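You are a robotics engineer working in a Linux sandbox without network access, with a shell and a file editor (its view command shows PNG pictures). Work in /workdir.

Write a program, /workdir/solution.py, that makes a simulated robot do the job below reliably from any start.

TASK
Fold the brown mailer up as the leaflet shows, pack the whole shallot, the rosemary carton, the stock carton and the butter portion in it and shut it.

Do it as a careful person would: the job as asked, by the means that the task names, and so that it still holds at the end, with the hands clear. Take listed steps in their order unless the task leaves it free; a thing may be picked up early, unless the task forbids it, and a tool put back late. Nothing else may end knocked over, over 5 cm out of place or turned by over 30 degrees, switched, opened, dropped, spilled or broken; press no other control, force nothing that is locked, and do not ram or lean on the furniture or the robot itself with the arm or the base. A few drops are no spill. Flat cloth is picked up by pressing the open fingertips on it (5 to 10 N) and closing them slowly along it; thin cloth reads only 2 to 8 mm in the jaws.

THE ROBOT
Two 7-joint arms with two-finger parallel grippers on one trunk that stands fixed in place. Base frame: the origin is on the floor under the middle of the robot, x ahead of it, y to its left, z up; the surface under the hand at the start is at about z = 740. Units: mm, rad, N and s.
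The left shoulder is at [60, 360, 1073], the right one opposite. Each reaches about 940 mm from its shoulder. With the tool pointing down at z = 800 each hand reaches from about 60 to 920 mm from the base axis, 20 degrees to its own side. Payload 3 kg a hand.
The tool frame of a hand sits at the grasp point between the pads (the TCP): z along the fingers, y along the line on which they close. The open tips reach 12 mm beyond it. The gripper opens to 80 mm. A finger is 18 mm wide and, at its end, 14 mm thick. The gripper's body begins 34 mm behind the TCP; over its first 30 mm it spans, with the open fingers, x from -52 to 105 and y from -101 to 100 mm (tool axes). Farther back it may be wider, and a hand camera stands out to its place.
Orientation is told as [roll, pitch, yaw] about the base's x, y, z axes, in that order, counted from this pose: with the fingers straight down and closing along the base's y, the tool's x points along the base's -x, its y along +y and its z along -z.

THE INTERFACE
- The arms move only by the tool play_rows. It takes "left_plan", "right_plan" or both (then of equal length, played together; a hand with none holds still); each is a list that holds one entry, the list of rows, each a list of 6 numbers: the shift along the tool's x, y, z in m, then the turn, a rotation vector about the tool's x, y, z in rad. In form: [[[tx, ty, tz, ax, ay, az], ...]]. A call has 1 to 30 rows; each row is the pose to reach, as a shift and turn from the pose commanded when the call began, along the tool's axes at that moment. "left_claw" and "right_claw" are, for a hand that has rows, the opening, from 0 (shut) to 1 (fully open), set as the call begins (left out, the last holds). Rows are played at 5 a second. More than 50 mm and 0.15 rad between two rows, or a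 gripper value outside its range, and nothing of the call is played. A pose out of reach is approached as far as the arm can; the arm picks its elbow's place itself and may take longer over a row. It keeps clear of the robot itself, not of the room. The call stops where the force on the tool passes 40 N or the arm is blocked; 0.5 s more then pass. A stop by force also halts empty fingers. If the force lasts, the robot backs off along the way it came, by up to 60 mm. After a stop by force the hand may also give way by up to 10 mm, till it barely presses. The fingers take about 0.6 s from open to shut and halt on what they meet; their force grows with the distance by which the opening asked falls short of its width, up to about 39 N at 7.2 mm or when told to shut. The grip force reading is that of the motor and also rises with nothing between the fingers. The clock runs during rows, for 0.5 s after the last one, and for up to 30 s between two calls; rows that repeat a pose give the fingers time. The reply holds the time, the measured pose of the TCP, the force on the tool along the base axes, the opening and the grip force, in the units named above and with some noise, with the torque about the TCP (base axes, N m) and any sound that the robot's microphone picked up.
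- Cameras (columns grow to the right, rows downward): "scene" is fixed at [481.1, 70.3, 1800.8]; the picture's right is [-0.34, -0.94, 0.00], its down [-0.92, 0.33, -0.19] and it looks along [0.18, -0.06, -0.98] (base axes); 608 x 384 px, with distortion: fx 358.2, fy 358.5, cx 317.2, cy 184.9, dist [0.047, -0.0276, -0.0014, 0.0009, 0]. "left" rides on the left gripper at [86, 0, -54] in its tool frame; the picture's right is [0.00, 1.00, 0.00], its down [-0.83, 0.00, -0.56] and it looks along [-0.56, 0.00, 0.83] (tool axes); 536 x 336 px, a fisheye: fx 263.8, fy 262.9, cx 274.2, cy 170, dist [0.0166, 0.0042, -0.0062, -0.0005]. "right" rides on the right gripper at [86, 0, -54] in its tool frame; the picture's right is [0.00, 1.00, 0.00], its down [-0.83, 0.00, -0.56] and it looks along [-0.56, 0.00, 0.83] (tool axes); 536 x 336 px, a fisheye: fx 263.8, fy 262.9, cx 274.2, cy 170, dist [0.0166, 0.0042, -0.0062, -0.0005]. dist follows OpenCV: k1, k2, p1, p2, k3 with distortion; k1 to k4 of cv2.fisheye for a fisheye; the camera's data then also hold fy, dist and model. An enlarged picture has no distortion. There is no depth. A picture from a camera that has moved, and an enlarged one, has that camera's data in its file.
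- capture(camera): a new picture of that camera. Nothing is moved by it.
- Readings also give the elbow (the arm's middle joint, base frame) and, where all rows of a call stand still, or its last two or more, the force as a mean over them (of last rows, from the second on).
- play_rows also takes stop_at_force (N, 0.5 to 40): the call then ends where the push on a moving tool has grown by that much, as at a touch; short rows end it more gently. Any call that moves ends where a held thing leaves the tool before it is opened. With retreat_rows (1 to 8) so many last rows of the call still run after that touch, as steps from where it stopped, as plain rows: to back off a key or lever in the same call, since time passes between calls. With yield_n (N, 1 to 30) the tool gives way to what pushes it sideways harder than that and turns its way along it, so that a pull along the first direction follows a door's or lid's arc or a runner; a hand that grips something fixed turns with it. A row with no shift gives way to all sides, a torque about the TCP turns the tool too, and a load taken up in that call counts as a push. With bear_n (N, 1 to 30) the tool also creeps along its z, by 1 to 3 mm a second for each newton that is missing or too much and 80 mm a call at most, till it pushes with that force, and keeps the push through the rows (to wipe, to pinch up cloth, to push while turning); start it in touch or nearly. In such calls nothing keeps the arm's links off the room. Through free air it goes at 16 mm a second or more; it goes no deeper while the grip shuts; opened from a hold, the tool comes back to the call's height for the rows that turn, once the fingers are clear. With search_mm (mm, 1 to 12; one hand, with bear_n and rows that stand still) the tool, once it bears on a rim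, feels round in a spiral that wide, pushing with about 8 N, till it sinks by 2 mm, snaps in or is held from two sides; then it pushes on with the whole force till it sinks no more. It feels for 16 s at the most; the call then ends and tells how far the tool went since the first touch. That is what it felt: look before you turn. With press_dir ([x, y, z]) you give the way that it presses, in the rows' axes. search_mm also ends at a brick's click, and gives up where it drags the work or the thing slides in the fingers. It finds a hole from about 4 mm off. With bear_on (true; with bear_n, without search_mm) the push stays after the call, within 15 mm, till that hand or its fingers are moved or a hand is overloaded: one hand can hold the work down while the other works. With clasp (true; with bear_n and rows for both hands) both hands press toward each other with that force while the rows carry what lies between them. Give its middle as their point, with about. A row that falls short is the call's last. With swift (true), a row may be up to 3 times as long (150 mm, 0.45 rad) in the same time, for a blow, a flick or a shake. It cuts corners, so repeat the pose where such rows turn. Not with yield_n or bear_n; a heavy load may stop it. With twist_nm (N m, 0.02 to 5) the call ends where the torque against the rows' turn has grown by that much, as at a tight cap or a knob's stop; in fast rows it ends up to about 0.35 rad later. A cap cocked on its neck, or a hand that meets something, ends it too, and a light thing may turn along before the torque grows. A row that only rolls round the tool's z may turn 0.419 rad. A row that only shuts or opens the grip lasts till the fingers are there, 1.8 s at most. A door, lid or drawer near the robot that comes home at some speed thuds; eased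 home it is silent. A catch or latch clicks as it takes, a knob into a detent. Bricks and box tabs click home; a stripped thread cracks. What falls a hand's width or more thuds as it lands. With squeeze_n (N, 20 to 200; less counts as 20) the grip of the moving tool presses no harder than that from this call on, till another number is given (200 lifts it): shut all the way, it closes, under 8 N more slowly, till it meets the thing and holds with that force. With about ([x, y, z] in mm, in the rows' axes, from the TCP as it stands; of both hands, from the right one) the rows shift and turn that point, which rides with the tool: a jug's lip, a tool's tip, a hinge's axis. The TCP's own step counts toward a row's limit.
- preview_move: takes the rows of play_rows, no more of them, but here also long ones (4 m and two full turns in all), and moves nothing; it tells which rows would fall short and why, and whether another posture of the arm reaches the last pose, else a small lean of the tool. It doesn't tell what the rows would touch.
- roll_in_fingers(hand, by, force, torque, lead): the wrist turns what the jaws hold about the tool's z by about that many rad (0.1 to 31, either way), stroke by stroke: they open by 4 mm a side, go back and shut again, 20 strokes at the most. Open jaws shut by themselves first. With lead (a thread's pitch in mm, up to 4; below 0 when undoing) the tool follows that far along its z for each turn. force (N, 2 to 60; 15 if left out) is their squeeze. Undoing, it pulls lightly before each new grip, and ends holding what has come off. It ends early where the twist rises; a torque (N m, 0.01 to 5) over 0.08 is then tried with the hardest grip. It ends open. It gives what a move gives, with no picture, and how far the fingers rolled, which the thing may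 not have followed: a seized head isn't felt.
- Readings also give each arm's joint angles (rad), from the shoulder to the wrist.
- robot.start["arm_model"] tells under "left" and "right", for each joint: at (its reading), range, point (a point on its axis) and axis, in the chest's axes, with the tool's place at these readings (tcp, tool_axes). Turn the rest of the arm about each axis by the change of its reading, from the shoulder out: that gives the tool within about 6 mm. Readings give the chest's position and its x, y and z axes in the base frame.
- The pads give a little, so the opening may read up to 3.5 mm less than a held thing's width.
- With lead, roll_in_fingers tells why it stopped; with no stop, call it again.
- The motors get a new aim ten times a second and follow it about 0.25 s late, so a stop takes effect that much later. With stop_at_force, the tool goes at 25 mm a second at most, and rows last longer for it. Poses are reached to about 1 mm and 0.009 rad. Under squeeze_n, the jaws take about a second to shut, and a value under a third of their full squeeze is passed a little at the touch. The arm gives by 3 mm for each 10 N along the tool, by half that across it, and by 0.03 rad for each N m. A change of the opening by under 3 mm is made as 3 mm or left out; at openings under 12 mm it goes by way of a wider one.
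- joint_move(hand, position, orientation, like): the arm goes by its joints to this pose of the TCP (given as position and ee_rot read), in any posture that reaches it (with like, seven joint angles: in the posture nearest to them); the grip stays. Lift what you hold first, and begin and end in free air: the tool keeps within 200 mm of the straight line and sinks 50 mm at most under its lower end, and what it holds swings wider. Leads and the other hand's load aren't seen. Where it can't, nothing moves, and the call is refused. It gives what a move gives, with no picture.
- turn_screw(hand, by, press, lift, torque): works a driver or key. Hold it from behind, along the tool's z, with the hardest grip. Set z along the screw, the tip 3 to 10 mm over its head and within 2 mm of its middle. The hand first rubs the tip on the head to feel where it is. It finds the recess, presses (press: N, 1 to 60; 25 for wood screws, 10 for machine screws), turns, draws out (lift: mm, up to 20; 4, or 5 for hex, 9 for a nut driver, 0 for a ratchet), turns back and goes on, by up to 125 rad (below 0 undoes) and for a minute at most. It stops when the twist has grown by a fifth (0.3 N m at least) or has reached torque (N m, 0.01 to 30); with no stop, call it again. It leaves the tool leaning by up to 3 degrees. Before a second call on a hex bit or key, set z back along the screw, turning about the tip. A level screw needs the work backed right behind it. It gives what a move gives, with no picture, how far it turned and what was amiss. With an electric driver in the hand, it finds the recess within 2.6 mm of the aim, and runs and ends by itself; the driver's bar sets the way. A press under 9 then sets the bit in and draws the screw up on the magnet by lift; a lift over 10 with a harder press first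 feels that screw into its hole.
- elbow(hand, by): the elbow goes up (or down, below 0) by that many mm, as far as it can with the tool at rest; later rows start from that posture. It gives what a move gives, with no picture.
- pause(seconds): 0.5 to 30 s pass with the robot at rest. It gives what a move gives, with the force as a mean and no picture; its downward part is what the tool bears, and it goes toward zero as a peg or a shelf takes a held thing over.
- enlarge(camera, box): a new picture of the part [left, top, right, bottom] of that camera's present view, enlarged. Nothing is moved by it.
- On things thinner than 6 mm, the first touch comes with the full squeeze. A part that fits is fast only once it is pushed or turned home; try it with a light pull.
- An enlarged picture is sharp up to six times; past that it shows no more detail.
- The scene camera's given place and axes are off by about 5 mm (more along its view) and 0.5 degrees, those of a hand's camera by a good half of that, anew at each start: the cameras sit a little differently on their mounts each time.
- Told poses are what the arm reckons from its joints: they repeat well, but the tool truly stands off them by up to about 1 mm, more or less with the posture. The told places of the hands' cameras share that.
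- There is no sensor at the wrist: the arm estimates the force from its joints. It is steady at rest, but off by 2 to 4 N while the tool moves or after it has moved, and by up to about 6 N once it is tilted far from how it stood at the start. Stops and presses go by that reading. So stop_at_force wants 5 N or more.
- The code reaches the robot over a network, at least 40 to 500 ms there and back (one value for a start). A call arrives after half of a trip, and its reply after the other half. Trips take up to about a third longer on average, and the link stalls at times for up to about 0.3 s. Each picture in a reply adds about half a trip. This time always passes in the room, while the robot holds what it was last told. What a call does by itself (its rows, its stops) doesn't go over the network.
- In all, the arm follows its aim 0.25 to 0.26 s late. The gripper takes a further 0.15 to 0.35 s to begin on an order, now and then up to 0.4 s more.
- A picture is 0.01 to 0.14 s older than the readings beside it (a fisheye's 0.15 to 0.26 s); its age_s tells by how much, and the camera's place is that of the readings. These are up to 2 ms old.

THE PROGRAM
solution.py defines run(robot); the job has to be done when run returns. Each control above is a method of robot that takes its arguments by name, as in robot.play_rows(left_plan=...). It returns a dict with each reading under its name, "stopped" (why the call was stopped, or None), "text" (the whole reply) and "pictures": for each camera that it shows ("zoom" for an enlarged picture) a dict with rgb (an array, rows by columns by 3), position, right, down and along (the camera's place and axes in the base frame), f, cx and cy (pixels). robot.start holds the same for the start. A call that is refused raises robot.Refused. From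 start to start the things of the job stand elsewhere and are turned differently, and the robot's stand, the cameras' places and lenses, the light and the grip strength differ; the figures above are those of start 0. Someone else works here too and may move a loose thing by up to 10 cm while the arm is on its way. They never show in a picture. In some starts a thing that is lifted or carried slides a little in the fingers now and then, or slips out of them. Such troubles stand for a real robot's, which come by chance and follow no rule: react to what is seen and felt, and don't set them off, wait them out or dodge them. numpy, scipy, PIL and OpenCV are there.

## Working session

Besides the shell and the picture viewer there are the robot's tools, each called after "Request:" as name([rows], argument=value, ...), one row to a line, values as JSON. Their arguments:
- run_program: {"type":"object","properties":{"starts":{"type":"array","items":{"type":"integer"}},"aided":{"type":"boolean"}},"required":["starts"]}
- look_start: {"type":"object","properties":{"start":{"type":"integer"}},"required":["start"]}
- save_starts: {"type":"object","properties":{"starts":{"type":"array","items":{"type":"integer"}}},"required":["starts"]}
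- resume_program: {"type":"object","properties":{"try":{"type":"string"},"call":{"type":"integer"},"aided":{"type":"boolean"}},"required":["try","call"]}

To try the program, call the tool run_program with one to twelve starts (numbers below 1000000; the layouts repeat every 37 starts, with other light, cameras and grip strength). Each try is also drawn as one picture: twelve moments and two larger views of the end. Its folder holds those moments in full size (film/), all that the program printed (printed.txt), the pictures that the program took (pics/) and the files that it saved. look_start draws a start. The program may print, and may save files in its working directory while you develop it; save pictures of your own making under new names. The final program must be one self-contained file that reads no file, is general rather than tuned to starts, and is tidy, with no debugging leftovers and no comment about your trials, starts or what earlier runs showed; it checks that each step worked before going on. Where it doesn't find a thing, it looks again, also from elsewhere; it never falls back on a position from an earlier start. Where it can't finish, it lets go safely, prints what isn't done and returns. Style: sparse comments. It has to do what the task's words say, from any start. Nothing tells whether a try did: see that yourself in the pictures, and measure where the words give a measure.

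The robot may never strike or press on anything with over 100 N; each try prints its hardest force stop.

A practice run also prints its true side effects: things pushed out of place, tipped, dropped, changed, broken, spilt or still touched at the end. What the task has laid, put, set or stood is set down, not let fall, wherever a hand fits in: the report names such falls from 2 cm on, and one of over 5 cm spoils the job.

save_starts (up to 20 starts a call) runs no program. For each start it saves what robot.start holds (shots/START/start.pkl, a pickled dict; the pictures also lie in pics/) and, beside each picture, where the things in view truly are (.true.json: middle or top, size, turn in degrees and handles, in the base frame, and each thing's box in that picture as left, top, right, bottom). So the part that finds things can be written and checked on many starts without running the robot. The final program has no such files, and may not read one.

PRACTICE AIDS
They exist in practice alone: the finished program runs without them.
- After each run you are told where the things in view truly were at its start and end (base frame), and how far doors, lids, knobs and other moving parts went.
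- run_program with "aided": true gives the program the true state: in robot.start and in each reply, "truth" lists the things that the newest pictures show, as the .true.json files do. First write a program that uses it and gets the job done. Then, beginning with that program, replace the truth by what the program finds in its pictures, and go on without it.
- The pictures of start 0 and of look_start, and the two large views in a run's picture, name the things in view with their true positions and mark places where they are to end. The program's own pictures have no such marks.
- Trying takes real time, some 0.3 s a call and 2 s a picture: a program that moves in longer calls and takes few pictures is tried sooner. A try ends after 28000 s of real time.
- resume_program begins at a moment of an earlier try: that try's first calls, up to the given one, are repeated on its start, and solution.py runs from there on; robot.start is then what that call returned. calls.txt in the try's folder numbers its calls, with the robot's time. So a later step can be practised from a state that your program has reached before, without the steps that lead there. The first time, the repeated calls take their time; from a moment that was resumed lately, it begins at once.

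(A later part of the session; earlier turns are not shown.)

```bash
cd /workdir; cat src/b_vision.py
```

```text
# Vision. Colours are told relative to the table's: warmth is log(R / B), green and light likewise.

def ramp(x, lo, hi):
    return np.clip((x - lo) / (hi - lo), 0, 1)


COLOURS = {
    'table': lambda w, g, l: (w < 0.17) & (np.abs(g) < 0.1),
    'card': lambda w, g, l: (w > 0.55) & (w < 1.05) & (g > -0.035) & (g < 0.11),
    'shallot': lambda w, g, l: (w > 0.7) & (g < -0.035),
    'rosemary': lambda w, g, l: (w < 0.7) & (g > 0.13),
    'stock': lambda w, g, l: (w > 0.8) & (g > 0.15),
    'butter': lambda w, g, l: (w > 0.25) & (w < 0.55) & (np.abs(g - 0.02) < 0.06) & (l > -0.35)}


class Camera:
    """What is learnt about one camera: the error of its mount and the table's colour in it."""

    def __init__(self, name):
        self.name = name
        self.error = np.zeros(6)
        self.tint = None


class View:
    def __init__(self, camera, picture):
        self.camera, self.picture = camera, picture
        self.told = pose(picture['position'], np.c_[picture['right'], picture['down'], picture['along']])
        self.rgb = cv2.GaussianBlur(picture['rgb'].astype(np.float32), (0, 0), 0.7) + 2
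        r, g, b = np.log(self.rgb).transpose(2, 0, 1)
        colour = np.dstack([r - b, g - (r + b) / 2, (r + g + b) / 3])
        cloth = self.read(colour, grid(range(350, 760, 8), range(-480, 480, 8), [TABLE]))
        cloth = cloth[np.isfinite(cloth[:, 0]) & (cloth[:, 2] > 3.3)]
        if camera.tint is None:
            camera.tint = np.median(cloth[cloth[:, 0] <= np.percentile(cloth[:, 0], 45)], 0)
        plain = cloth[np.abs(cloth[:, 0] - camera.tint[0]) < 0.1, 2]
        light = np.median(plain) if len(plain) > 50 else camera.tint[2]
        self.colour = (colour - [*camera.tint[:2], light]).transpose(2, 0, 1)
        self.bright = colour[..., 2] > 2.7
        self.masks = {}

    def place(self, error=None):
        error = self.camera.error if error is None else error
        return self.told @ pose(error[:3], turn(*error[3:]))

    def project(self, points, error=None):
        c = self.picture
        x, y, z = np.moveaxis(moved(inv(self.place(error)), points), -1, 0)
        if c.get('model') == 'fisheye':
            r = np.hypot(x, y) + 1e-9
            angle = np.minimum(np.arctan2(r, z), 1.6)
            scale = angle * np.polyval(np.r_[c['dist'][::-1], 1], angle ** 2) / r
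            u, v = x * scale, y * scale
        else:
            u, v = x / np.maximum(z, 1), y / np.maximum(z, 1)
            if c.get('dist') is not None:
                k1, k2, p1, p2, k3 = c['dist']
                r2 = np.minimum(u * u + v * v, 2)
                scale = np.polyval([k3, k2, k1, 1], r2)
                u, v = (u * scale + 2 * p1 * u * v + p2 * (r2 + 2 * u * u),
                        v * scale + 2 * p2 * u * v + p1 * (r2 + 2 * v * v))
        return np.stack([c['f'] * u + c['cx'], c.get('fy', c['f']) * v + c['cy']], -1)

    def read(self, image, points):
        return pixels(image, self.project(points))

    def mask(self, *kinds):
        if kinds not in self.masks:
            shown = np.any([COLOURS[kind](*self.colour) for kind in kinds], 0) & self.bright
            self.masks[kinds] = shown.astype(np.float32)
        return self.masks[kinds]

    def solid(self, kind):
        """The mask without specks and lettering."""
        return closed(cv2.morphologyEx(self.mask(kind), cv2.MORPH_OPEN, np.ones((3, 3))))

    def shows(self, points, *kinds):
        return self.read(self.mask(*kinds), points) > 0.5


def pixels(image, uv):
    """Interpolated image values; NaN outside the picture."""
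    flat = np.clip(uv.reshape(-1, 2), -9, 9999).astype(np.float32)
    padded = np.r_[flat, np.zeros((-len(flat) % 1024 or 1024, 2), np.float32)].reshape(-1, 1024, 2)
    values = cv2.remap(image.astype(np.float32, copy=False), padded, None, cv2.INTER_LINEAR, borderValue=[np.nan] * 4)
    return values.reshape(-1, *image.shape[2:])[:len(flat)].reshape(*uv.shape[:-1], *image.shape[2:])


def silhouette(shape, view, uv):
    cover = np.zeros(view.rgb.shape[:2], np.uint8)
    corners = np.round(np.clip(uv, -3000, 3000) * 8).astype(np.int32)
    for span in shape.spans:
        for mix in (0, 0.5, 1):
            outline = corners[0, span] + np.round(mix * (corners[1, span] - corners[0, span])).astype(np.int32)
            cv2.fillPoly(cover, [outline], 1, shift=3)
    return cover


def find_edges(shape, state, view, kind, reach):
    """Pairs outline points of the shape with the nearest step from its colour to the ground's."""
    rim = shape.rim(state)
    uv = view.project(rim)
    middle = uv.mean(0)
    normal = (middle[shape.next] - middle[shape.prior])[:, ::-1] * [1, -1]
    normal /= norm(normal, axis=1, keepdims=True) + 1e-9
    for span in shape.spans:
        normal[span] *= np.sign(((middle[span] - middle[span].mean(0)) * normal[span]).sum(1, keepdims=True))
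    level = ((uv[1] - uv[0]) * normal).sum(1) > 0
    outer = np.where(level[:, None], uv[1], uv[0])
    cover = silhouette(shape, view, uv)
    index = np.flatnonzero((pixels(cover, outer + 3 * normal) < 0.1) & (pixels(cover, outer + 6 * normal) < 0.1))
    if not len(index):
        return index, np.zeros(0), np.zeros((0, 2)), np.zeros((0, 2)), 0
    outer, normal, level = outer[index], normal[index], level[index].astype(int)
    per_mm = view.picture['f'] / norm(rim[0, index] - view.told[:3, 3], axis=1)
    limit = np.maximum(2.0, reach * per_mm)
    t = np.arange(-np.ceil(limit.max()) - 5, np.ceil(limit.max()) + 5.1, 0.5)
    line = outer[:, None] + t[:, None] * normal[:, None]
    own = view.mask(kind) if kind == 'card' else closed(view.mask(kind))
    ground = view.mask('table') if kind == 'card' else view.mask('table', 'card') * (1 - own)
    inside, outside = np.nan_to_num(pixels(own, line)), np.nan_to_num(pixels(ground, line))
    before = np.mean([np.roll(inside, k, 1) for k in (3, 5, 7)], 0)
    after = np.mean([np.roll(outside, -k, 1) for k in (4, 6, 8)], 0)
    step = (before > 0.6) & (after > 0.6) & (np.abs(t) <= limit[:, None])
    step &= np.roll(outside, -2, 1) + np.roll(inside, 1, 1) > 0.5
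    nearest = np.where(step, np.abs(t), 1e9).argmin(1)
    found = step[np.arange(len(index)), nearest]
    wrong = (inside[:, (t > 2) & (t < 5)].mean(1) > 0.7) | (outside[:, (t < -2) & (t > -5)].mean(1) > 0.7)
    window = np.clip(nearest[:, None] + np.arange(-9, 10), 0, len(t) - 1)
    around = np.take_along_axis(line, window[..., None], 1)
    if kind == 'card':
        rgb = np.nan_to_num(pixels(view.rgb, around))
        excess = rgb[..., 0] - np.exp(view.camera.tint[0]) * rgb[..., 2]
        low, high = excess[:, -3:].mean(1, keepdims=True), excess[:, :3].mean(1, keepdims=True)
        share = np.clip((excess - low) / np.maximum(high - low, 1), 0, 1)
    else:
        share = (np.take_along_axis(inside, window, 1) + 1 - np.take_along_axis(outside, window, 1)) / 2
    offset = t[nearest] - 4.75 + 0.5 * share.sum(1)
    seen = outer + offset[:, None] * normal
    return index[found], level[found], normal[found], seen[found], int((wrong & ~found).sum())


def closed(mask):
    return cv2.morphologyEx(mask, cv2.MORPH_CLOSE, cv2.getStructuringElement(cv2.MORPH_ELLIPSE, (9, 9)))


def fit(shape, state, doubt, views, kind='card', reaches=(25, 15, 8, 4, 2.5), calibrate=False):
    """Fits the entries of the state named in doubt (their prior spreads) to the outlines seen.

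    Returns the new state, the spread left in each entry, and the share and number of outline points that agree.
    """
    keys = list(doubt)
    cameras = list({view.camera.name: view.camera for view in views}.values()) if calibrate else []
    spread = np.array([doubt[key] for key in keys], float)
    for camera in cameras:
        spread = np.r_[spread, np.repeat([3, 0.3], 3) * (1.7 if camera.name == 'scene' else 1)]
    start = np.r_[[state.get(key, 0.0) for key in keys], np.zeros(6 * len(cameras))]
    x = np.concatenate([start[:len(keys)]] + [camera.error for camera in cameras])

    def state_of(values):
        return {**state, **dict(zip(keys, values))}

    for reach in reaches:
        pairs = [find_edges(shape, state_of(x), view, kind, reach) for view in views]
        rims = [shape.rim(state_of(x))] + [shape.rim(state_of(x + 0.1 * e)) for e in np.eye(len(x))[:len(keys)]]
        rows, misses, weights = [], [], []
        for view, (index, level, normal, seen, _) in zip(views, pairs):
            def miss(rim, error=None):
                return ((view.project(rim[level, index], error) - seen) * normal).sum(1) * mm
            if len(index):
                mm = norm(rims[0][0, index] - view.told[:3, 3], axis=1) / view.picture['f']
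                now = miss(rims[0])
                J = np.zeros((len(index), len(x)))
                J[:, :len(keys)] = np.array([miss(rim) - now for rim in rims[1:]]).T / 0.1
                if calibrate:
                    k = len(keys) + 6 * cameras.index(view.camera)
                    J[:, k:k + 6] = np.array([miss(rims[0], view.camera.error + 0.02 * e) - now
                                              for e in np.eye(6)]).T / 0.02
                rows.append(J)
                misses.append(now)
                weights.append(0.25 / (0.5 + (0.6 * mm) ** 2))
        if not rows:
            return state, dict(doubt), 0.0, 0
        J, now, weight = np.concatenate(rows), np.concatenate(misses), np.concatenate(weights)
        change = np.zeros(len(x))
        for _ in range(4):
            w = weight / (1 + ((now + J @ change) / (0.35 * reach)) ** 2)
            H = J.T @ (w[:, None] * J) + np.diag(spread ** -2.0)
            change = -np.linalg.solve(H, J.T @ (w * now) + (x - start) / spread ** 2)
        x = x + change
        for k, camera in enumerate(cameras):
            camera.error = x[len(keys) + 6 * k:][:6]
    agree = len(now)
    return state_of(x), dict(zip(keys, np.sqrt(np.diag(inv(H))))), agree / (agree + sum(p[4] for p in pairs)), agree


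def search(shape, state, views, kind, radius, step, yaws):
    """The place near the given one where the shape covers the most of its colour and the least table."""
    body = moved(inv(frame_of(state)), shape.face(state))
    body = body[::max(1, len(body) // 150)]
    span = np.arange(-radius - norm(body, axis=1).max() - 2 * step, radius + norm(body, axis=1).max() + 2 * step, step)
    shifts = grid(*[np.arange(-(radius // step), radius // step + 1)] * 2).astype(int)
    heights, layer = np.unique(np.round(body[:, 2] / 12) * 12 + shape.thickness / 2, return_inverse=True)
    cells = grid(heights + TABLE, span + state['x'], span + state['y'])[:, [1, 2, 0]]
    votes = sum(np.nan_to_num(view.read(view.mask(kind) - view.mask('table'), cells)) for view in views)
    votes = votes.reshape(len(heights), len(span), len(span))
    best = -np.inf, state
    for yaw in state['yaw'] + np.asarray(yaws):
        cell = np.round((body @ turn(z=yaw).T - span[0])[:, :2] / step).astype(int)
        score = votes[layer, cell[:, 0] + shifts[:, :1], cell[:, 1] + shifts[:, 1:]].sum(1)
        score -= 1e-3 * norm(shifts, axis=1)
        dx, dy = shifts[score.argmax()] * step
        if score.max() > best[0]:
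            best = score.max(), {**state, 'x': state['x'] + dx, 'y': state['y'] + dy, 'yaw': yaw}
    return best[1]


def scan(state, key, angles, views):
    """The crease angle at which the mailer's outline explains the pictures best; ties go to the expected one."""
    scores = np.zeros(len(angles))
    for k, angle in enumerate(angles):
        rim = MAILER.rim({**state, key: angle})
        for view in views:
            mm = norm(rim.mean((0, 1)) - view.told[:3, 3]) / view.picture['f']
            cover = silhouette(MAILER, view, view.project(rim)) > 0
            scores[k] += (view.mask('card')[cover].sum() - view.mask('table')[cover].sum()) * mm ** 2
    return angles[np.argmax(scores - 4 * np.abs(np.asarray(angles) - state.get(key, 0)))]


def find_item(name, views, x=550, y=0, radius=700):
    """The best-fitting place of a grocery, lying on its face or on its side, or None."""
    length, width, height = GOODS[name]
    xs, ys = (np.arange(max(lo, c - radius), min(hi, c + radius), 4.0) for c, lo, hi in ((x, 130, 960), (y, -720, 720)))
    cells = grid(xs, ys, [TABLE + 0.7 * height])
    layers = np.array([view.read(view.solid(name), cells).reshape(len(xs), len(ys)) for view in views])
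    agreement = np.nansum(layers, 0) / (np.isfinite(layers).sum(0) + 1)
    spots = []
    for layer in layers:
        _, _, stats, centres = cv2.connectedComponentsWithStats((layer > 0.5).astype(np.uint8))
        for area, (j, i) in zip(stats[1:, 4] * 16 / (length * width), centres[1:].astype(int)):
            if 0.3 < area < 2.6 and np.hypot(xs[i], ys[j]) < 940:
                spots.append((abs(np.log(area / 1.1)) - 2 * agreement[i, j], np.array([xs[i], ys[j]])))
    found, tried = [], []
    for _, spot in sorted(spots, key=lambda entry: entry[0]):
        if len(tried) < 8 and all(norm(spot - other) > 25 for other in tried):
            tried.append(spot)
            for size in [(length, width, height)] + [(length, height, width)] * (name != 'shallot'):
                found.append(fit_item(name, size, views, *spot))
    best = max(found, key=lambda item: item['score'], default=None)
    return best if best and best['score'] > 0.3 else None


def fit_item(name, size, views, x, y):
    length, width, height = size
    state = {'name': name, 'size': size, 'x': x, 'y': y, 'yaw': 0.0}
    if name == 'shallot':
        shape = Shape([[(25 * cos(a), 16.5 * sin(a)) for a in range(0, 360, 15)]], 10, 3)
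        state['rise'] = 10.5
    else:
        shape = Shape([rectangle(-length / 2, length / 2, -width / 2, width / 2)], height, 4)
    state = search(shape, state, views, name, 21, 3, range(0, 180, 8))
    state, _, share, count = fit(shape, state, {'x': 10, 'y': 10, 'yaw': 15}, views, name, (10, 6, 4, 3))
    face = shape.face(state)
    seen = [(np.nan_to_num(view.read(view.mask(name), face)).mean(), len(find_edges(shape, state, view, name, 3)[0]))
            for view in views]
    filled = sum(fill * n for fill, n in seen) / max(count, 1)
    support = count / (0.55 * len(shape.next))
    return {**state, 'score': share ** 2 * ramp(filled, 0.2, 0.55) * min(support, support ** 0.5)}


class Room:
    """A map of the table: where it is bare, and how high the things on it stand."""
    CELL = 6.0

    def __init__(self, views, mailer, items):
        self.xs, self.ys = np.arange(100, 1100, self.CELL), np.arange(-760, 760, self.CELL)
        cells = grid(self.xs, self.ys, [TABLE])
        open_to = [np.maximum(view.mask('table') * (view.colour[2] > -0.9),
                              cv2.dilate(silhouette(MAILER, view, view.project(MAILER.rim(mailer))), np.ones((5, 5))))
                   for view in views]
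        hidden, self.height = np.ones(len(cells), bool), np.zeros(len(cells))
        for z in range(0, 130, 16):
            for view, image in zip(views, open_to):
                hidden[hidden] = ~(view.read(image, cells[hidden] + [0, 0, z]) > 0.7)
            self.height[hidden] = z + 16
        self.height = self.height.reshape(len(self.xs), len(self.ys))
        for item in items:
            self.height[self.draw([footprint(item, 12)])] = 0
        taken = cv2.morphologyEx((self.height > 0).astype(np.uint8), cv2.MORPH_OPEN, np.ones((2, 2)))
        middle = np.abs(self.ys) < 400
        edge = np.median(self.xs[(taken[:, middle] == 0).argmax(0)])
        self.bare = (taken == 0) & (self.xs > edge + 12)[:, None]
        self.height[(taken == 0) | (self.xs < edge + 24)[:, None]] = 0
        # Leaflets are wide and lean back.
        far = ((self.height > 0) & (self.xs > edge + 420)[:, None]).astype(np.uint8)
        blobs = cv2.connectedComponents(far)[1]
        behind = np.isin(blobs, blobs[cv2.morphologyEx(far, cv2.MORPH_OPEN, np.ones((15, 25))) > 0])
        self.height[behind] = (20 + 1.4 * self.CELL * np.cumsum(behind, 0))[behind]
        self.depth = self.xs[behind[:, np.abs(self.ys) < 260].any(1)].min(initial=self.xs[-1])

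    def cells(self, points):
        index = np.round((np.asarray(points)[:, :2] - [self.xs[0], self.ys[0]]) / self.CELL).astype(int)
        return np.clip(index, 0, [len(self.xs) - 1, len(self.ys) - 1])

    def draw(self, outlines):
        image = np.zeros((len(self.xs), len(self.ys)), np.uint8)
        for outline in outlines:
            cv2.fillConvexPoly(image, self.cells(outline)[:, ::-1].astype(np.int32), 1)
        return image > 0

    def relief(self, items=()):
        height = self.height.copy()
        for item in items:
            height[self.draw([footprint(item)])] = item['size'][2] + 4
        return cv2.dilate(height, np.ones((3, 3)))

    def clashes(self, relief, points):
        height = relief[tuple(self.cells(points).T)]
        return int(((height > 0) & (points[:, 2] - TABLE < height + 4)).sum())


def footprint(item, margin=0):
    a, b = item['size'][0] / 2 + margin, item['size'][1] / 2 + margin
    return moved(frame_of(item), [(u, v, 0) for u, v in rectangle(-a, a, -b, b)])
```

```bash
cd /workdir; cat src/c_arms.py src/d_poses.py
```

```text
# The arms. A hand's attitude is split into a lean and a yaw, so that wide turns avoid the wrist's stop.

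def split(T, side):
    Q = T[:3, :3] @ DOWN
    axis = np.array([-Q[1, 2], Q[0, 2], 0.0])
    lean = axis * np.degrees(np.arctan2(norm(axis), Q[2, 2])) / max(norm(axis), 1e-9)
    return np.r_[T[:3, 3], lean[:2], wrap(yaw_of(turn(*-lean) @ Q) + 90 * side) - 90 * side]


def join(x):
    return pose(x[:3], turn(x[3], x[4]) @ turn(z=x[5]) @ DOWN)


def wide_turn(A, B):
    return apart(A, B)[1] >= 45 and max(A[2, 2], B[2, 2]) < -0.5


def rows_needed(A, B, side, speed, spin):
    distance, angle = apart(A, B)
    if wide_turn(A, B):
        change = split(B, side) - split(A, side)
        angle = norm(change[3:5]) + abs(change[5])
    return max(1, int(np.ceil(max(distance / speed, angle / spin) - 1e-6)))


def between(A, B, side, n):
    if wide_turn(A, B):
        return [join(x) for x in steps([split(A, side), split(B, side)], n)]
    return direct(A, B, n)[1:]


def block(x0, x1, y0, y1, z0, z1, step):
    return grid(*[np.linspace(a, b, max(2, round((b - a) / step) + 1)) for a, b in ((x0, x1), (y0, y1), (z0, z1))])


def fingers(opening):
    x, share, z = grid(np.linspace(-9, 9, 5), (0, 0.5, 1), np.linspace(-25, 12, 10)).T
    y = opening / 2 + share * (13.5 + 0.66 * np.maximum(-6 - z, 0))
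    return np.r_[np.c_[x, y, z], np.c_[x, -y, z]]


BODY = np.r_[block(-24, 24, -103, 103, -112, -34, 16), block(-52, -28, -16, 16, -85, -44, 16),
             block(73, 115, -21, 21, -87, -45, 14), block(-45, 45, -45, 45, -260, -112, 30)]


SWIVELS = 0, 20, 40, 60


class Arm:
    """The kinematics of one arm. Its swivel is how far the elbow leans outward."""

    def __init__(self, start, name):
        model = start['arm_model'][name]
        self.side = SIDE[name]
        self.zero, self.range = np.degrees(model['at']), np.degrees(model['range'])
        self.range[3, 0] += 15
        self.points = np.array(model['point'], float)
        self.axes = model['axis'] / norm(model['axis'], axis=1, keepdims=True)
        self.chest = pose(start['chest position'], np.transpose(start['chest axes']))
        self.tool = pose(model['tcp'], axes(model['tool_axes'][0], model['tool_axes'][2]))

    def forward(self, q):
        """The tool's pose, and each joint's point and axis."""
        X, points, directions = self.chest, [], []
        for p, axis, angle in zip(self.points, self.axes, q - self.zero):
            points.append(moved(X, p))
            directions.append(X[:3, :3] @ axis)
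            R = turn(*axis * angle)
            X = X @ pose(p - R @ p, R)
        return X @ self.tool, np.array(points), np.array(directions)

    def solve(self, T, q, swivel=None):
        """The joint angles nearest to q that reach T, regardless of their limits; NaN if there are none."""
        for _ in range(25 if np.isfinite(q).all() else 0):
            X, points, directions = self.forward(q)
            miss = np.r_[(T[:3, 3] - X[:3, 3]) / 300, cv2.Rodrigues(T[:3, :3] @ X[:3, :3].T)[0][:, 0]]
            J = np.r_[np.cross(directions, X[:3, 3] - points).T / 300, directions.T]
            if swivel is not None:
                miss = np.r_[miss, -self.side * sin(swivel) - directions[3, 2]]
                J = np.r_[J, [np.r_[np.cross(directions[:3], directions[3])[:, 2], np.zeros(4)]]]
            if np.abs(miss).max() < 3e-3:
                return q
            change = np.degrees(J.T @ np.linalg.solve(J @ J.T + 1e-4 * np.eye(len(miss)), miss))
            q = q + change / max(1, np.abs(change).max() / 17)
        return np.full(7, np.nan)

    def postures(self, T, swivel):
        """The joint angles that reach T at that swivel, with the shoulder turned either way."""
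        q = np.array([0, 15, 0, 110, 0, 55, -45.0])
        home = self.forward(q)[0]
        for share in (0.3, 0.6, 1):
            q = self.solve(home, q, swivel * share)
        start, goal = split(home, self.side), split(T, self.side)
        for x in steps([start, np.r_[goal[:5], start[5]]], 5):
            q = self.solve(join(x), q, swivel)
        middle = self.range[6].mean()
        q[6] = middle + wrap(q[6] + (goal[5] - start[5]) * self.side - middle)
        q = self.solve(T, q, swivel)
        return [q for q in (q, np.r_[wrap(q[0] + 180), -q[1], wrap(q[2] + 180), q[3:]]) if self.slack(q) > 0]

    def routes(self, poses, swivels):
        """The ways to pass the poses within the joints' limits, each with the swivel that it begins at."""
        found = [(swivel, self.route(poses, q)) for swivel in swivels for q in self.postures(poses[0], swivel)]
        return [(swivel, route) for swivel, route in found if self.slack(route) > 0]

    def route(self, poses, q):
        """The joint angles at each of the poses, passing from one to the next in rows."""
        found, last = [], poses[0]
        for T in poses:
            for X in between(last, T, self.side, rows_needed(last, T, self.side, 90, 20)):
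                q = self.solve(X, q)
            found.append(q)
            last = T
        return np.array(found)

    def slack(self, route):
        """The least angle left to any joint's limit, to a locked wrist, or till the wrist meets the shoulder."""
        q = np.reshape(route, (-1, 7))
        wrist = np.hypot(q[:, 5], np.abs(q[:, 4]) - 90) - 10
        elbow = np.minimum(self.range[3, 1], 180 + 19 * sin(q[:, 2]) ** 2 * sin(q[:, 4])) - q[:, 3]
        others = np.delete(self.range[:, 1] - q, 3, 1)
        return np.nan_to_num(np.c_[q - self.range[:, 0], others, wrist, 2 * elbow].min(), nan=-99)

    def legs(self, a, b, splits=2):
        """Postures from a to b, between which the tool stays near the straight line."""
        line = (self.forward(a)[0] + self.forward(b)[0])[:3, 3] / 2
        middle = self.forward((a + b) / 2)[0]
        if not splits or norm(middle[:3, 3] - line) < 70 and middle[2, 3] > line[2] - 25:
            return [b]
        via = self.solve(pose(line + [0, 0, 15], middle[:3, :3]), (a + b) / 2)
        via = via if np.isfinite(via).all() else (a + b) / 2
        return self.legs(a, via, splits - 1) + self.legs(via, b, splits - 1)

    def aloft(self, T, height):
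        """T raised to that height at least. Near the shoulder it leans outward, which spares the elbow."""
        outward = (T[:3, 3] - moved(self.chest, self.points[1]))[:2]
        radius = norm(outward)
        lean = max(20 * ramp(radius, 370, 270) * ramp(height, 24, 100),
                   0.27 * (299 - radius) + 6 * ramp(height, 24, 60))
        x, y = lean * outward / radius
        return pose([*T[:2, 3], max(T[2, 3], TABLE + height)], turn(-y, x) @ T[:3, :3])

    def errand(self, T, onward):
        """The way down to a grasp, and from there through the onward poses."""
        poses = [self.aloft(T, height) for height in (135, 60, 0)]
        return poses + direct(self.aloft(T, 85), onward[0]) + list(onward[1:]) if len(onward) else poses

    def bones(self, q):
        """Points along the forearm, and along the hand's axis."""
        X, points, _ = self.forward(q)
        return np.r_[np.linspace(points[3], points[4], 10), moved(X, np.linspace([0, 0, -207], [0, 0, -70], 5))]


def arm_gap(first, second):
    """The room to spare between each forearm and the other arm."""
    distances = norm(first[:, None] - second, axis=2)
    return min(distances[:10].min(), distances[:, :10].min()) - 200


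class Rig:
    """The robot with its latest readings. Its patience is how many jolts it will ride out in slow moves."""

    def __init__(self, robot):
        self.robot = robot
        self.readings = dict(robot.start)
        self.clicks = 0
        self.patience = 0
        self.left, self.right = Hand(self, 'left'), Hand(self, 'right')
        self.left.other, self.right.other = self.right, self.left

    def call(self, control, **arguments):
        try:
            reply = getattr(self.robot, control)(**arguments)
        except self.robot.Refused as refusal:
            raise Failed(f'{control} was refused: {refusal}') from refusal
        self.readings.update(reply)
        self.clicks += ' '.join(re.findall('heard:.*', reply['text'])).count('click')
        return reply

    def pause(self, seconds):
        self.call('pause', seconds=seconds)

    def move(self, paths, speed=45, spin=8, opening=None, hold=0, **options):
        """Takes hands through their poses together, by speed (mm) and spin (degrees) a row. Tells of a touch."""
        paths = {hand: np.reshape(path, (-1, 4, 4)) for hand, path in paths.items()}
        rows = {hand: [hand.aim] for hand in paths}
        for k in range(max(map(len, paths.values()))):
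            goals = {hand: path[min(k, len(path) - 1)] for hand, path in paths.items()}
            n = max(rows_needed(rows[hand][-1], goal, hand.side, speed, spin) for hand, goal in goals.items())
            for hand, goal in goals.items():
                rows[hand] += between(rows[hand][-1], goal, hand.side, n)
        rows = {hand: poses[1:] + poses[-1:] * hold for hand, poses in rows.items()}
        claws = {} if opening is None else {f'{hand.name}_claw': min(opening / 80, 1.0) for hand in paths}
        while any(rows.values()):
            played = self.play({hand: poses[:30] for hand, poses in rows.items()}, {**options, **claws})
            if played is None:
                return True
            rows, claws = {hand: poses[played:] for hand, poses in rows.items()}, {}
        return False

    def play(self, plans, options):
        """Plays one call and tells how many rows are done; None after a touch that was asked for."""
        for hand, poses in plans.items():
            offsets = inv(hand.aim) @ np.array(poses)
            rows = np.c_[offsets[:, :3, 3] / 1000, np.radians(turn_of(offsets[:, :3, :3]))]
            options[f'{hand.name}_plan'] = [rows.tolist()]
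        reply = self.call('play_rows', **options)
        short = 'out of reach' in reply['text']
        if not reply['stopped'] and not short:
            for hand, poses in plans.items():
                hand.aim = poses[-1]
            return len(poses)
        overloaded = 'passed its limit' in reply['text']
        row = int((re.findall(r'stopped in row (\d+)', reply['text']) or [1])[0])
        aims = {hand: plans[hand][row - 1] if hand in plans else hand.aim for hand in (self.left, self.right)}
        for hand in aims if overloaded else plans:
            hand.aim, hand.adrift = hand.at(), True
        slow = all(apart(poses[row - 1], poses[max(row - 2, 0)])[0] < 19 for poses in plans.values())
        if overloaded and slow and self.patience and 'stop_at_force' not in options:
            self.patience -= 1
            self.move(aims, speed=2, spin=2, hold=1, **{key: options[key] for key in options if 'claw' in key})
            return row
        if 'held thing left' in reply['text']:
            if not any(hand.holds for hand in plans):
                return row
        elif not reply['stopped']:
            if all(apart(hand.aim, poses[-1])[0] < 8 for hand, poses in plans.items()):
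                return len(poses)
        elif 'stop_at_force' in options:
            return None
        raise Failed(reply['stopped'] or 'a pose is out of reach')


class Hand:
    def __init__(self, rig, name):
        self.rig, self.name, self.side = rig, name, SIDE[name]
        self.arm = Arm(rig.robot.start, name)
        self.aim, self.adrift = self.at(), False
        self.holds = self.grasp = None

    def read(self, what):
        return np.array(self.rig.readings[f'{self.name}_{what}'])

    def at(self):
        return pose(self.read('position'), Rotation.from_euler('xyz', self.read('ee_rot')).as_matrix() @ DOWN)

    def width(self):
        return float(self.read('grip_width'))

    def joints(self):
        return np.degrees(self.read('joint angles'))

    def move(self, path, **options):
        return self.rig.move({self: path}, **options)

    def grip(self, opening, rows=4, **options):
        self.move(self.aim, opening=opening, hold=rows - 1, **options)

    def travel(self, poses, opening=None, swivels=SWIVELS):
        """Goes through free air to the first of the poses, and arrives in a posture that suits them all."""
        poses = np.reshape(poses, (-1, 4, 4))
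        others = self.other.arm.bones(self.other.joints())
        way = self.arm.route([self.aim] + between(self.aim, poses[0], self.side, 4), self.joints())

        def merit(route):
            slack = self.arm.slack(route)
            return min(slack, 20, *[10 + arm_gap(others, self.arm.bones(q)) / 4 for q in route if slack > 0])

        def change(route):
            return np.nan_to_num(np.abs(route[0] - way[-1]).max())
        best = max([route for _, route in self.arm.routes(poses, swivels)], default=None,
                   key=lambda route: merit(route) - change(route) / 20)
        if best is None:
            raise Failed('a pose is out of reach')
        if (self.adrift or self.arm.slack(way) < 3 or change(best) > 20
                or merit(self.arm.route(poses, way[-1])) < min(merit(best) - 1, 10)):
            self.swing(best[0], others)
        self.move(poses[0], opening=opening, hold=1)

    def rise(self, height):
        if self.aim[2, 3] < TABLE + height:
            self.move(self.arm.aloft(self.aim, height))

    def swing(self, goal, others):
        """Moves by the joints. Close to the other arm, the last part of the way may have to come from outside."""
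        def clearance(way):
            return min(45, *[arm_gap(others, self.arm.bones(q)) for q in steps([self.joints(), *way], 4)])
        way = self.arm.legs(self.joints(), goal)
        outside = goal - 30 * np.eye(7)[0]
        outside = self.arm.solve(up(self.arm.forward(outside)[0], 50), outside)
        if self.arm.slack(outside) > 0:
            detour = self.arm.legs(self.joints(), outside) + self.arm.legs(outside, goal)
            way = detour if clearance(detour) > clearance(way) + 10 else way
        for q in way:
            T = self.arm.forward(q)[0]
            try:
                reply = self.rig.call(
                    'joint_move', hand=self.name, position=T[:3, 3].tolist(), like=np.radians(q).tolist(),
                    orientation=Rotation.from_matrix(T[:3, :3] @ DOWN).as_euler('xyz').tolist())
            except Failed as refusal:
                print(f'Trouble: {refusal}')
                continue
            self.aim, self.adrift = (self.at(), True) if reply['stopped'] else (T, False)
            if reply['stopped']:
                raise Failed(reply['stopped'])

    def press(self, T, force):
        """Goes on to T, and shifts from there until the tool bears that force."""
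        unloaded = self.read('wrist_force')
        self.move(T, speed=3, hold=2)
        for _ in range(2):
            excess = self.read('wrist_force') - unloaded - force
            self.move(pose(np.clip(excess / 5.5, -2, 2)) @ self.aim, hold=2)

    def feel(self, T, direction, depth):
        """Pushes on from T until something holds the tool back. Tells how far past T that is."""
        lag = (self.aim[:3, 3] - self.at()[:3, 3]) @ direction
        for reach in depth + np.arange(4) * 1.5:
            self.move(pose(reach * direction) @ T, speed=2, hold=2)
            gone = (self.at()[:3, 3] - T[:3, 3]) @ direction
            if reach - gone - lag > 0.9:
                return gone
        raise Failed('nothing was felt where it was seen')


# Hand poses in the mailer's frame.

def tip(u, v, z, facing, lean_u=0, lean_v=0, at=(0, 0, 12)):
    """A hand from above with its point `at` on (u, v, z), its camera toward `facing`, leaning toward u and v."""
    R = turn(-lean_v, lean_u) @ turn(z=180 + facing) @ DOWN
    return pose([u, v, z] - R @ at, R)


def grips(item, offset):
    """The two ways round to take a grocery from above, in the base frame."""
    height = 22.5 if item['name'] == 'shallot' else 24
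    return [above(item['x'], item['y'], height, item['yaw'] + half) @ pose([offset, 0, 0]) for half in (0, 180)]


def beside_box(side):
    return tip(-260 * side, -65, 105, 270)


def over_place(name, z, offset, slid=False):
    """The hand that holds a grocery over its place in the box."""
    u, v, twist, _, slide = PACKING[name]
    return tip(u, v if slid else v - slide, z, 270 + twist) @ pose([offset, 0, 0])


def presser(u, v, z):
    return tip(u, v, z, 90, 0, 26, (9, 0, 12))


def pusher(u, facing, v, z, lean=0):
    """Shut fingers that push toward the lid."""
    return tip(u, v, z, facing, 0, -lean, (9 * sin(facing), -13.5 * cos(facing), 12))


def plough(u, facing, angle):
    """The pusher behind the front wall when that stands at the angle."""
    lean = np.clip((angle - 15) * 0.75, 0, 30)
    along = np.array([-cos(angle), sin(angle)])
    corner = moved(fold('front', angle), [0, -132, 0])[1:]
    v, z = corner - 12 * (np.array([-sin(lean), cos(lean)]) if angle + lean < 90 else along)
    return pusher(u, facing, v + 2, z, lean)


def ploughing(u, facing):
    return [pusher(u, facing, -145, 110), pusher(u, facing, -139, 0), plough(u, facing, 55), plough(u, facing, 95)]


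def hover(T, height):
    T = back(T, 80)
    return up(T, height - T[2, 3])


def front_grip(s, angle):
    return fold('front', angle) @ pose([s * 26, -122, CARD / 2], axes([s, 0, 0], [0, 1, 0]))


def dragging(s, places, angle):
    """The hand's poses while it slides the mailer through the places and lets the front wall go at the angle."""
    last = front_grip(s, angle)
    return [M @ front_grip(s, 88) for M in places[::3]] + [places[-1] @ last, places[-1] @ hover(last, 140)]


def front_hold(s, angle):
    """A grip on the front wall that leans out of the other hand's way."""
    return fold('front', angle) @ pose([s * 45, -123, CARD / 2], axes([s, 0, 0], [-s * sin(25), cos(25), 0]))


def hinged(s, back_angle, front_angle, slack):
    """The grip on the front wall while the floor swings up about the back crease."""
    return crease(0, 69, 0, -1, back_angle) @ pose([0, slack, 0]) @ front_grip(s, front_angle)


def behind_ear(ear, wall_angle, angle, gap=0):
    """Shut fingers that just touch the outside of an ear."""
    wall, _, outline = PANELS[ear]
    s = ear[1]
    if wall == 'front':
        R = tip(0, 0, 0, 90 - 90 * s, s * 25)[:3, :3]
        point = s * np.interp(angle, [0, 40], [155, 150]), -96, 0
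    else:
        R = tip(0, 0, 0, 270 + s * np.interp(angle, [0, 50], [45, 28]), s * np.interp(angle, [30, 110], [40, 27]),
                np.interp(angle, [0, 50], [-10, -20]))[:3, :3]
        point = s * np.interp(angle, [0, 60], [162, 152]), np.interp(angle, [0, 60], [107, 103]), 0
    X = fold(wall, wall_angle) @ fold(ear, angle)
    T = pose(moved(X, point) - 12 * R[:, 2], R)
    inside = moved(inv(X) @ T, fingers(0))
    return pose(-X[:3, 2] * (inside[depth_in(outline, inside) > -0.6, 2].max(initial=0) + gap)) @ T


def straddle(s, u, z, lean=0, reach=13.5):
    """Half-open fingers across a side wall; the inner one's tip is at (u, z), `reach` from its pad."""
    return tip(s * u, -5, z, 270, s * lean, at=(0, s * (STRADDLE / 2 + reach), 12))


def side_arc(s, *angles):
    """The straddling fingers behind the side, by their angle about its crease."""
    radii = np.interp(angles, (25, 35, 50, 90, 116), (111, 104, 104, 108, 105))
    leans = np.interp(angles, (35, 50, 90), (24, 18, 0))
    return [straddle(s, 108 + r * cos(a), r * sin(a), lean) for a, r, lean in zip(angles, radii, leans)]


def roll(s, angle):
    """The straddling fingers on the inner wall, which is turned in by the angle from the upright outer wall."""
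    wall = fold(('outer', 1), 90) @ fold(('top', 1), 0.6 * angle) @ fold(('inner', 1), 0.4 * angle)
    u, _, z = moved(wall, [229 if angle <= 90 else 215.5, 0, 0])
    return straddle(s, u, z, reach=13.5 if angle <= 90 else 0)


def lid_frame(angle):
    return pose([0, 0.7, 0]) @ fold('back', 89.5) @ fold('lid', angle)


def from_side(s, u, v, z, slant=0):
    """A level hand beside the upright lid; it is given in the flat lid's place."""
    return pose([s * u, v, z], axes([0, cos(slant), sin(slant)], [-s, 0, 0]))


def flap_grip(s, angle, press=0):
    R = axes([0, 1, 0], [-s * cos(12), -sin(12), 0])
    return pose([0, -press, 0]) @ fold('flap', angle) @ pose([s * 78, 298.6, CARD / 2] - 12 * R[:, 2], R)


def wing_grip(s, angle):
    return fold(('wing', s), angle) @ from_side(s, 143, 217, CARD / 2)


def wing_palm(s, angle, gap):
    """The open hand with its palm on the wing's edge."""
    return from_side(s, 63 + 53.3 * cos(angle) + 1.6 * sin(angle) + gap, 227, 53.3 * sin(angle) - 20.4, 3)


def wing_cage(s, u, opening, gap):
    """One finger behind the lid and the other, with its tip at u, against the wing."""
    return from_side(s, u + 12, 217, opening / 2 - gap)


def lid_cage(s, flap_angle, press=2):
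    """One finger behind the lid and the other on the flap, in the flat lid's place."""
    R = axes([s, 0, 0], [0, -cos(40), sin(40)])
    point = moved(fold('flap', flap_angle), [0, 298.6 - press, 0])
    return pose(point - R @ [0, s * CAGE / 2, 12], R)


def on_lid(s, angle, lean):
    """The cage's rear finger on the lid."""
    R = axes([s, 0, 0], [0, sin(lean), -cos(lean)])
    return pose(moved(lid_frame(angle), [0, 229, 0]) - R @ [0, -s * CAGE / 2, 12], R)


def on_wall(s, u, z):
    """Nearly level, open fingers over the top of a side wall."""
    R = axes([0, 0, 1], [-s * cos(8), 0, -sin(8)])
    return pose([s * u, 0, 66.3 + z] - R @ [-9, 0, 12], R)


STRADDLE, CAGE = 48, 43.5
# The blank's outline with a margin, and the room that a hand needs before its front wall.
EXTENT = [(s * u, v, 0) for s in (-1, 1) for u, v in ((254, 80), (254, -80), (165, 255), (100, 338), (184, -145), (70, -225))]
# Where each grocery goes: u, v, its turn, how far off its middle it is held, and how far it is slid to the back wall.
PACKING = {'butter': (12, 31, 0, 19, 8), 'rosemary': (-47, 9, 0, 0, 9),
           'stock': (54, -8, 0, 13, 0), 'shallot': (6, -31, 33, 0, 0)}
```

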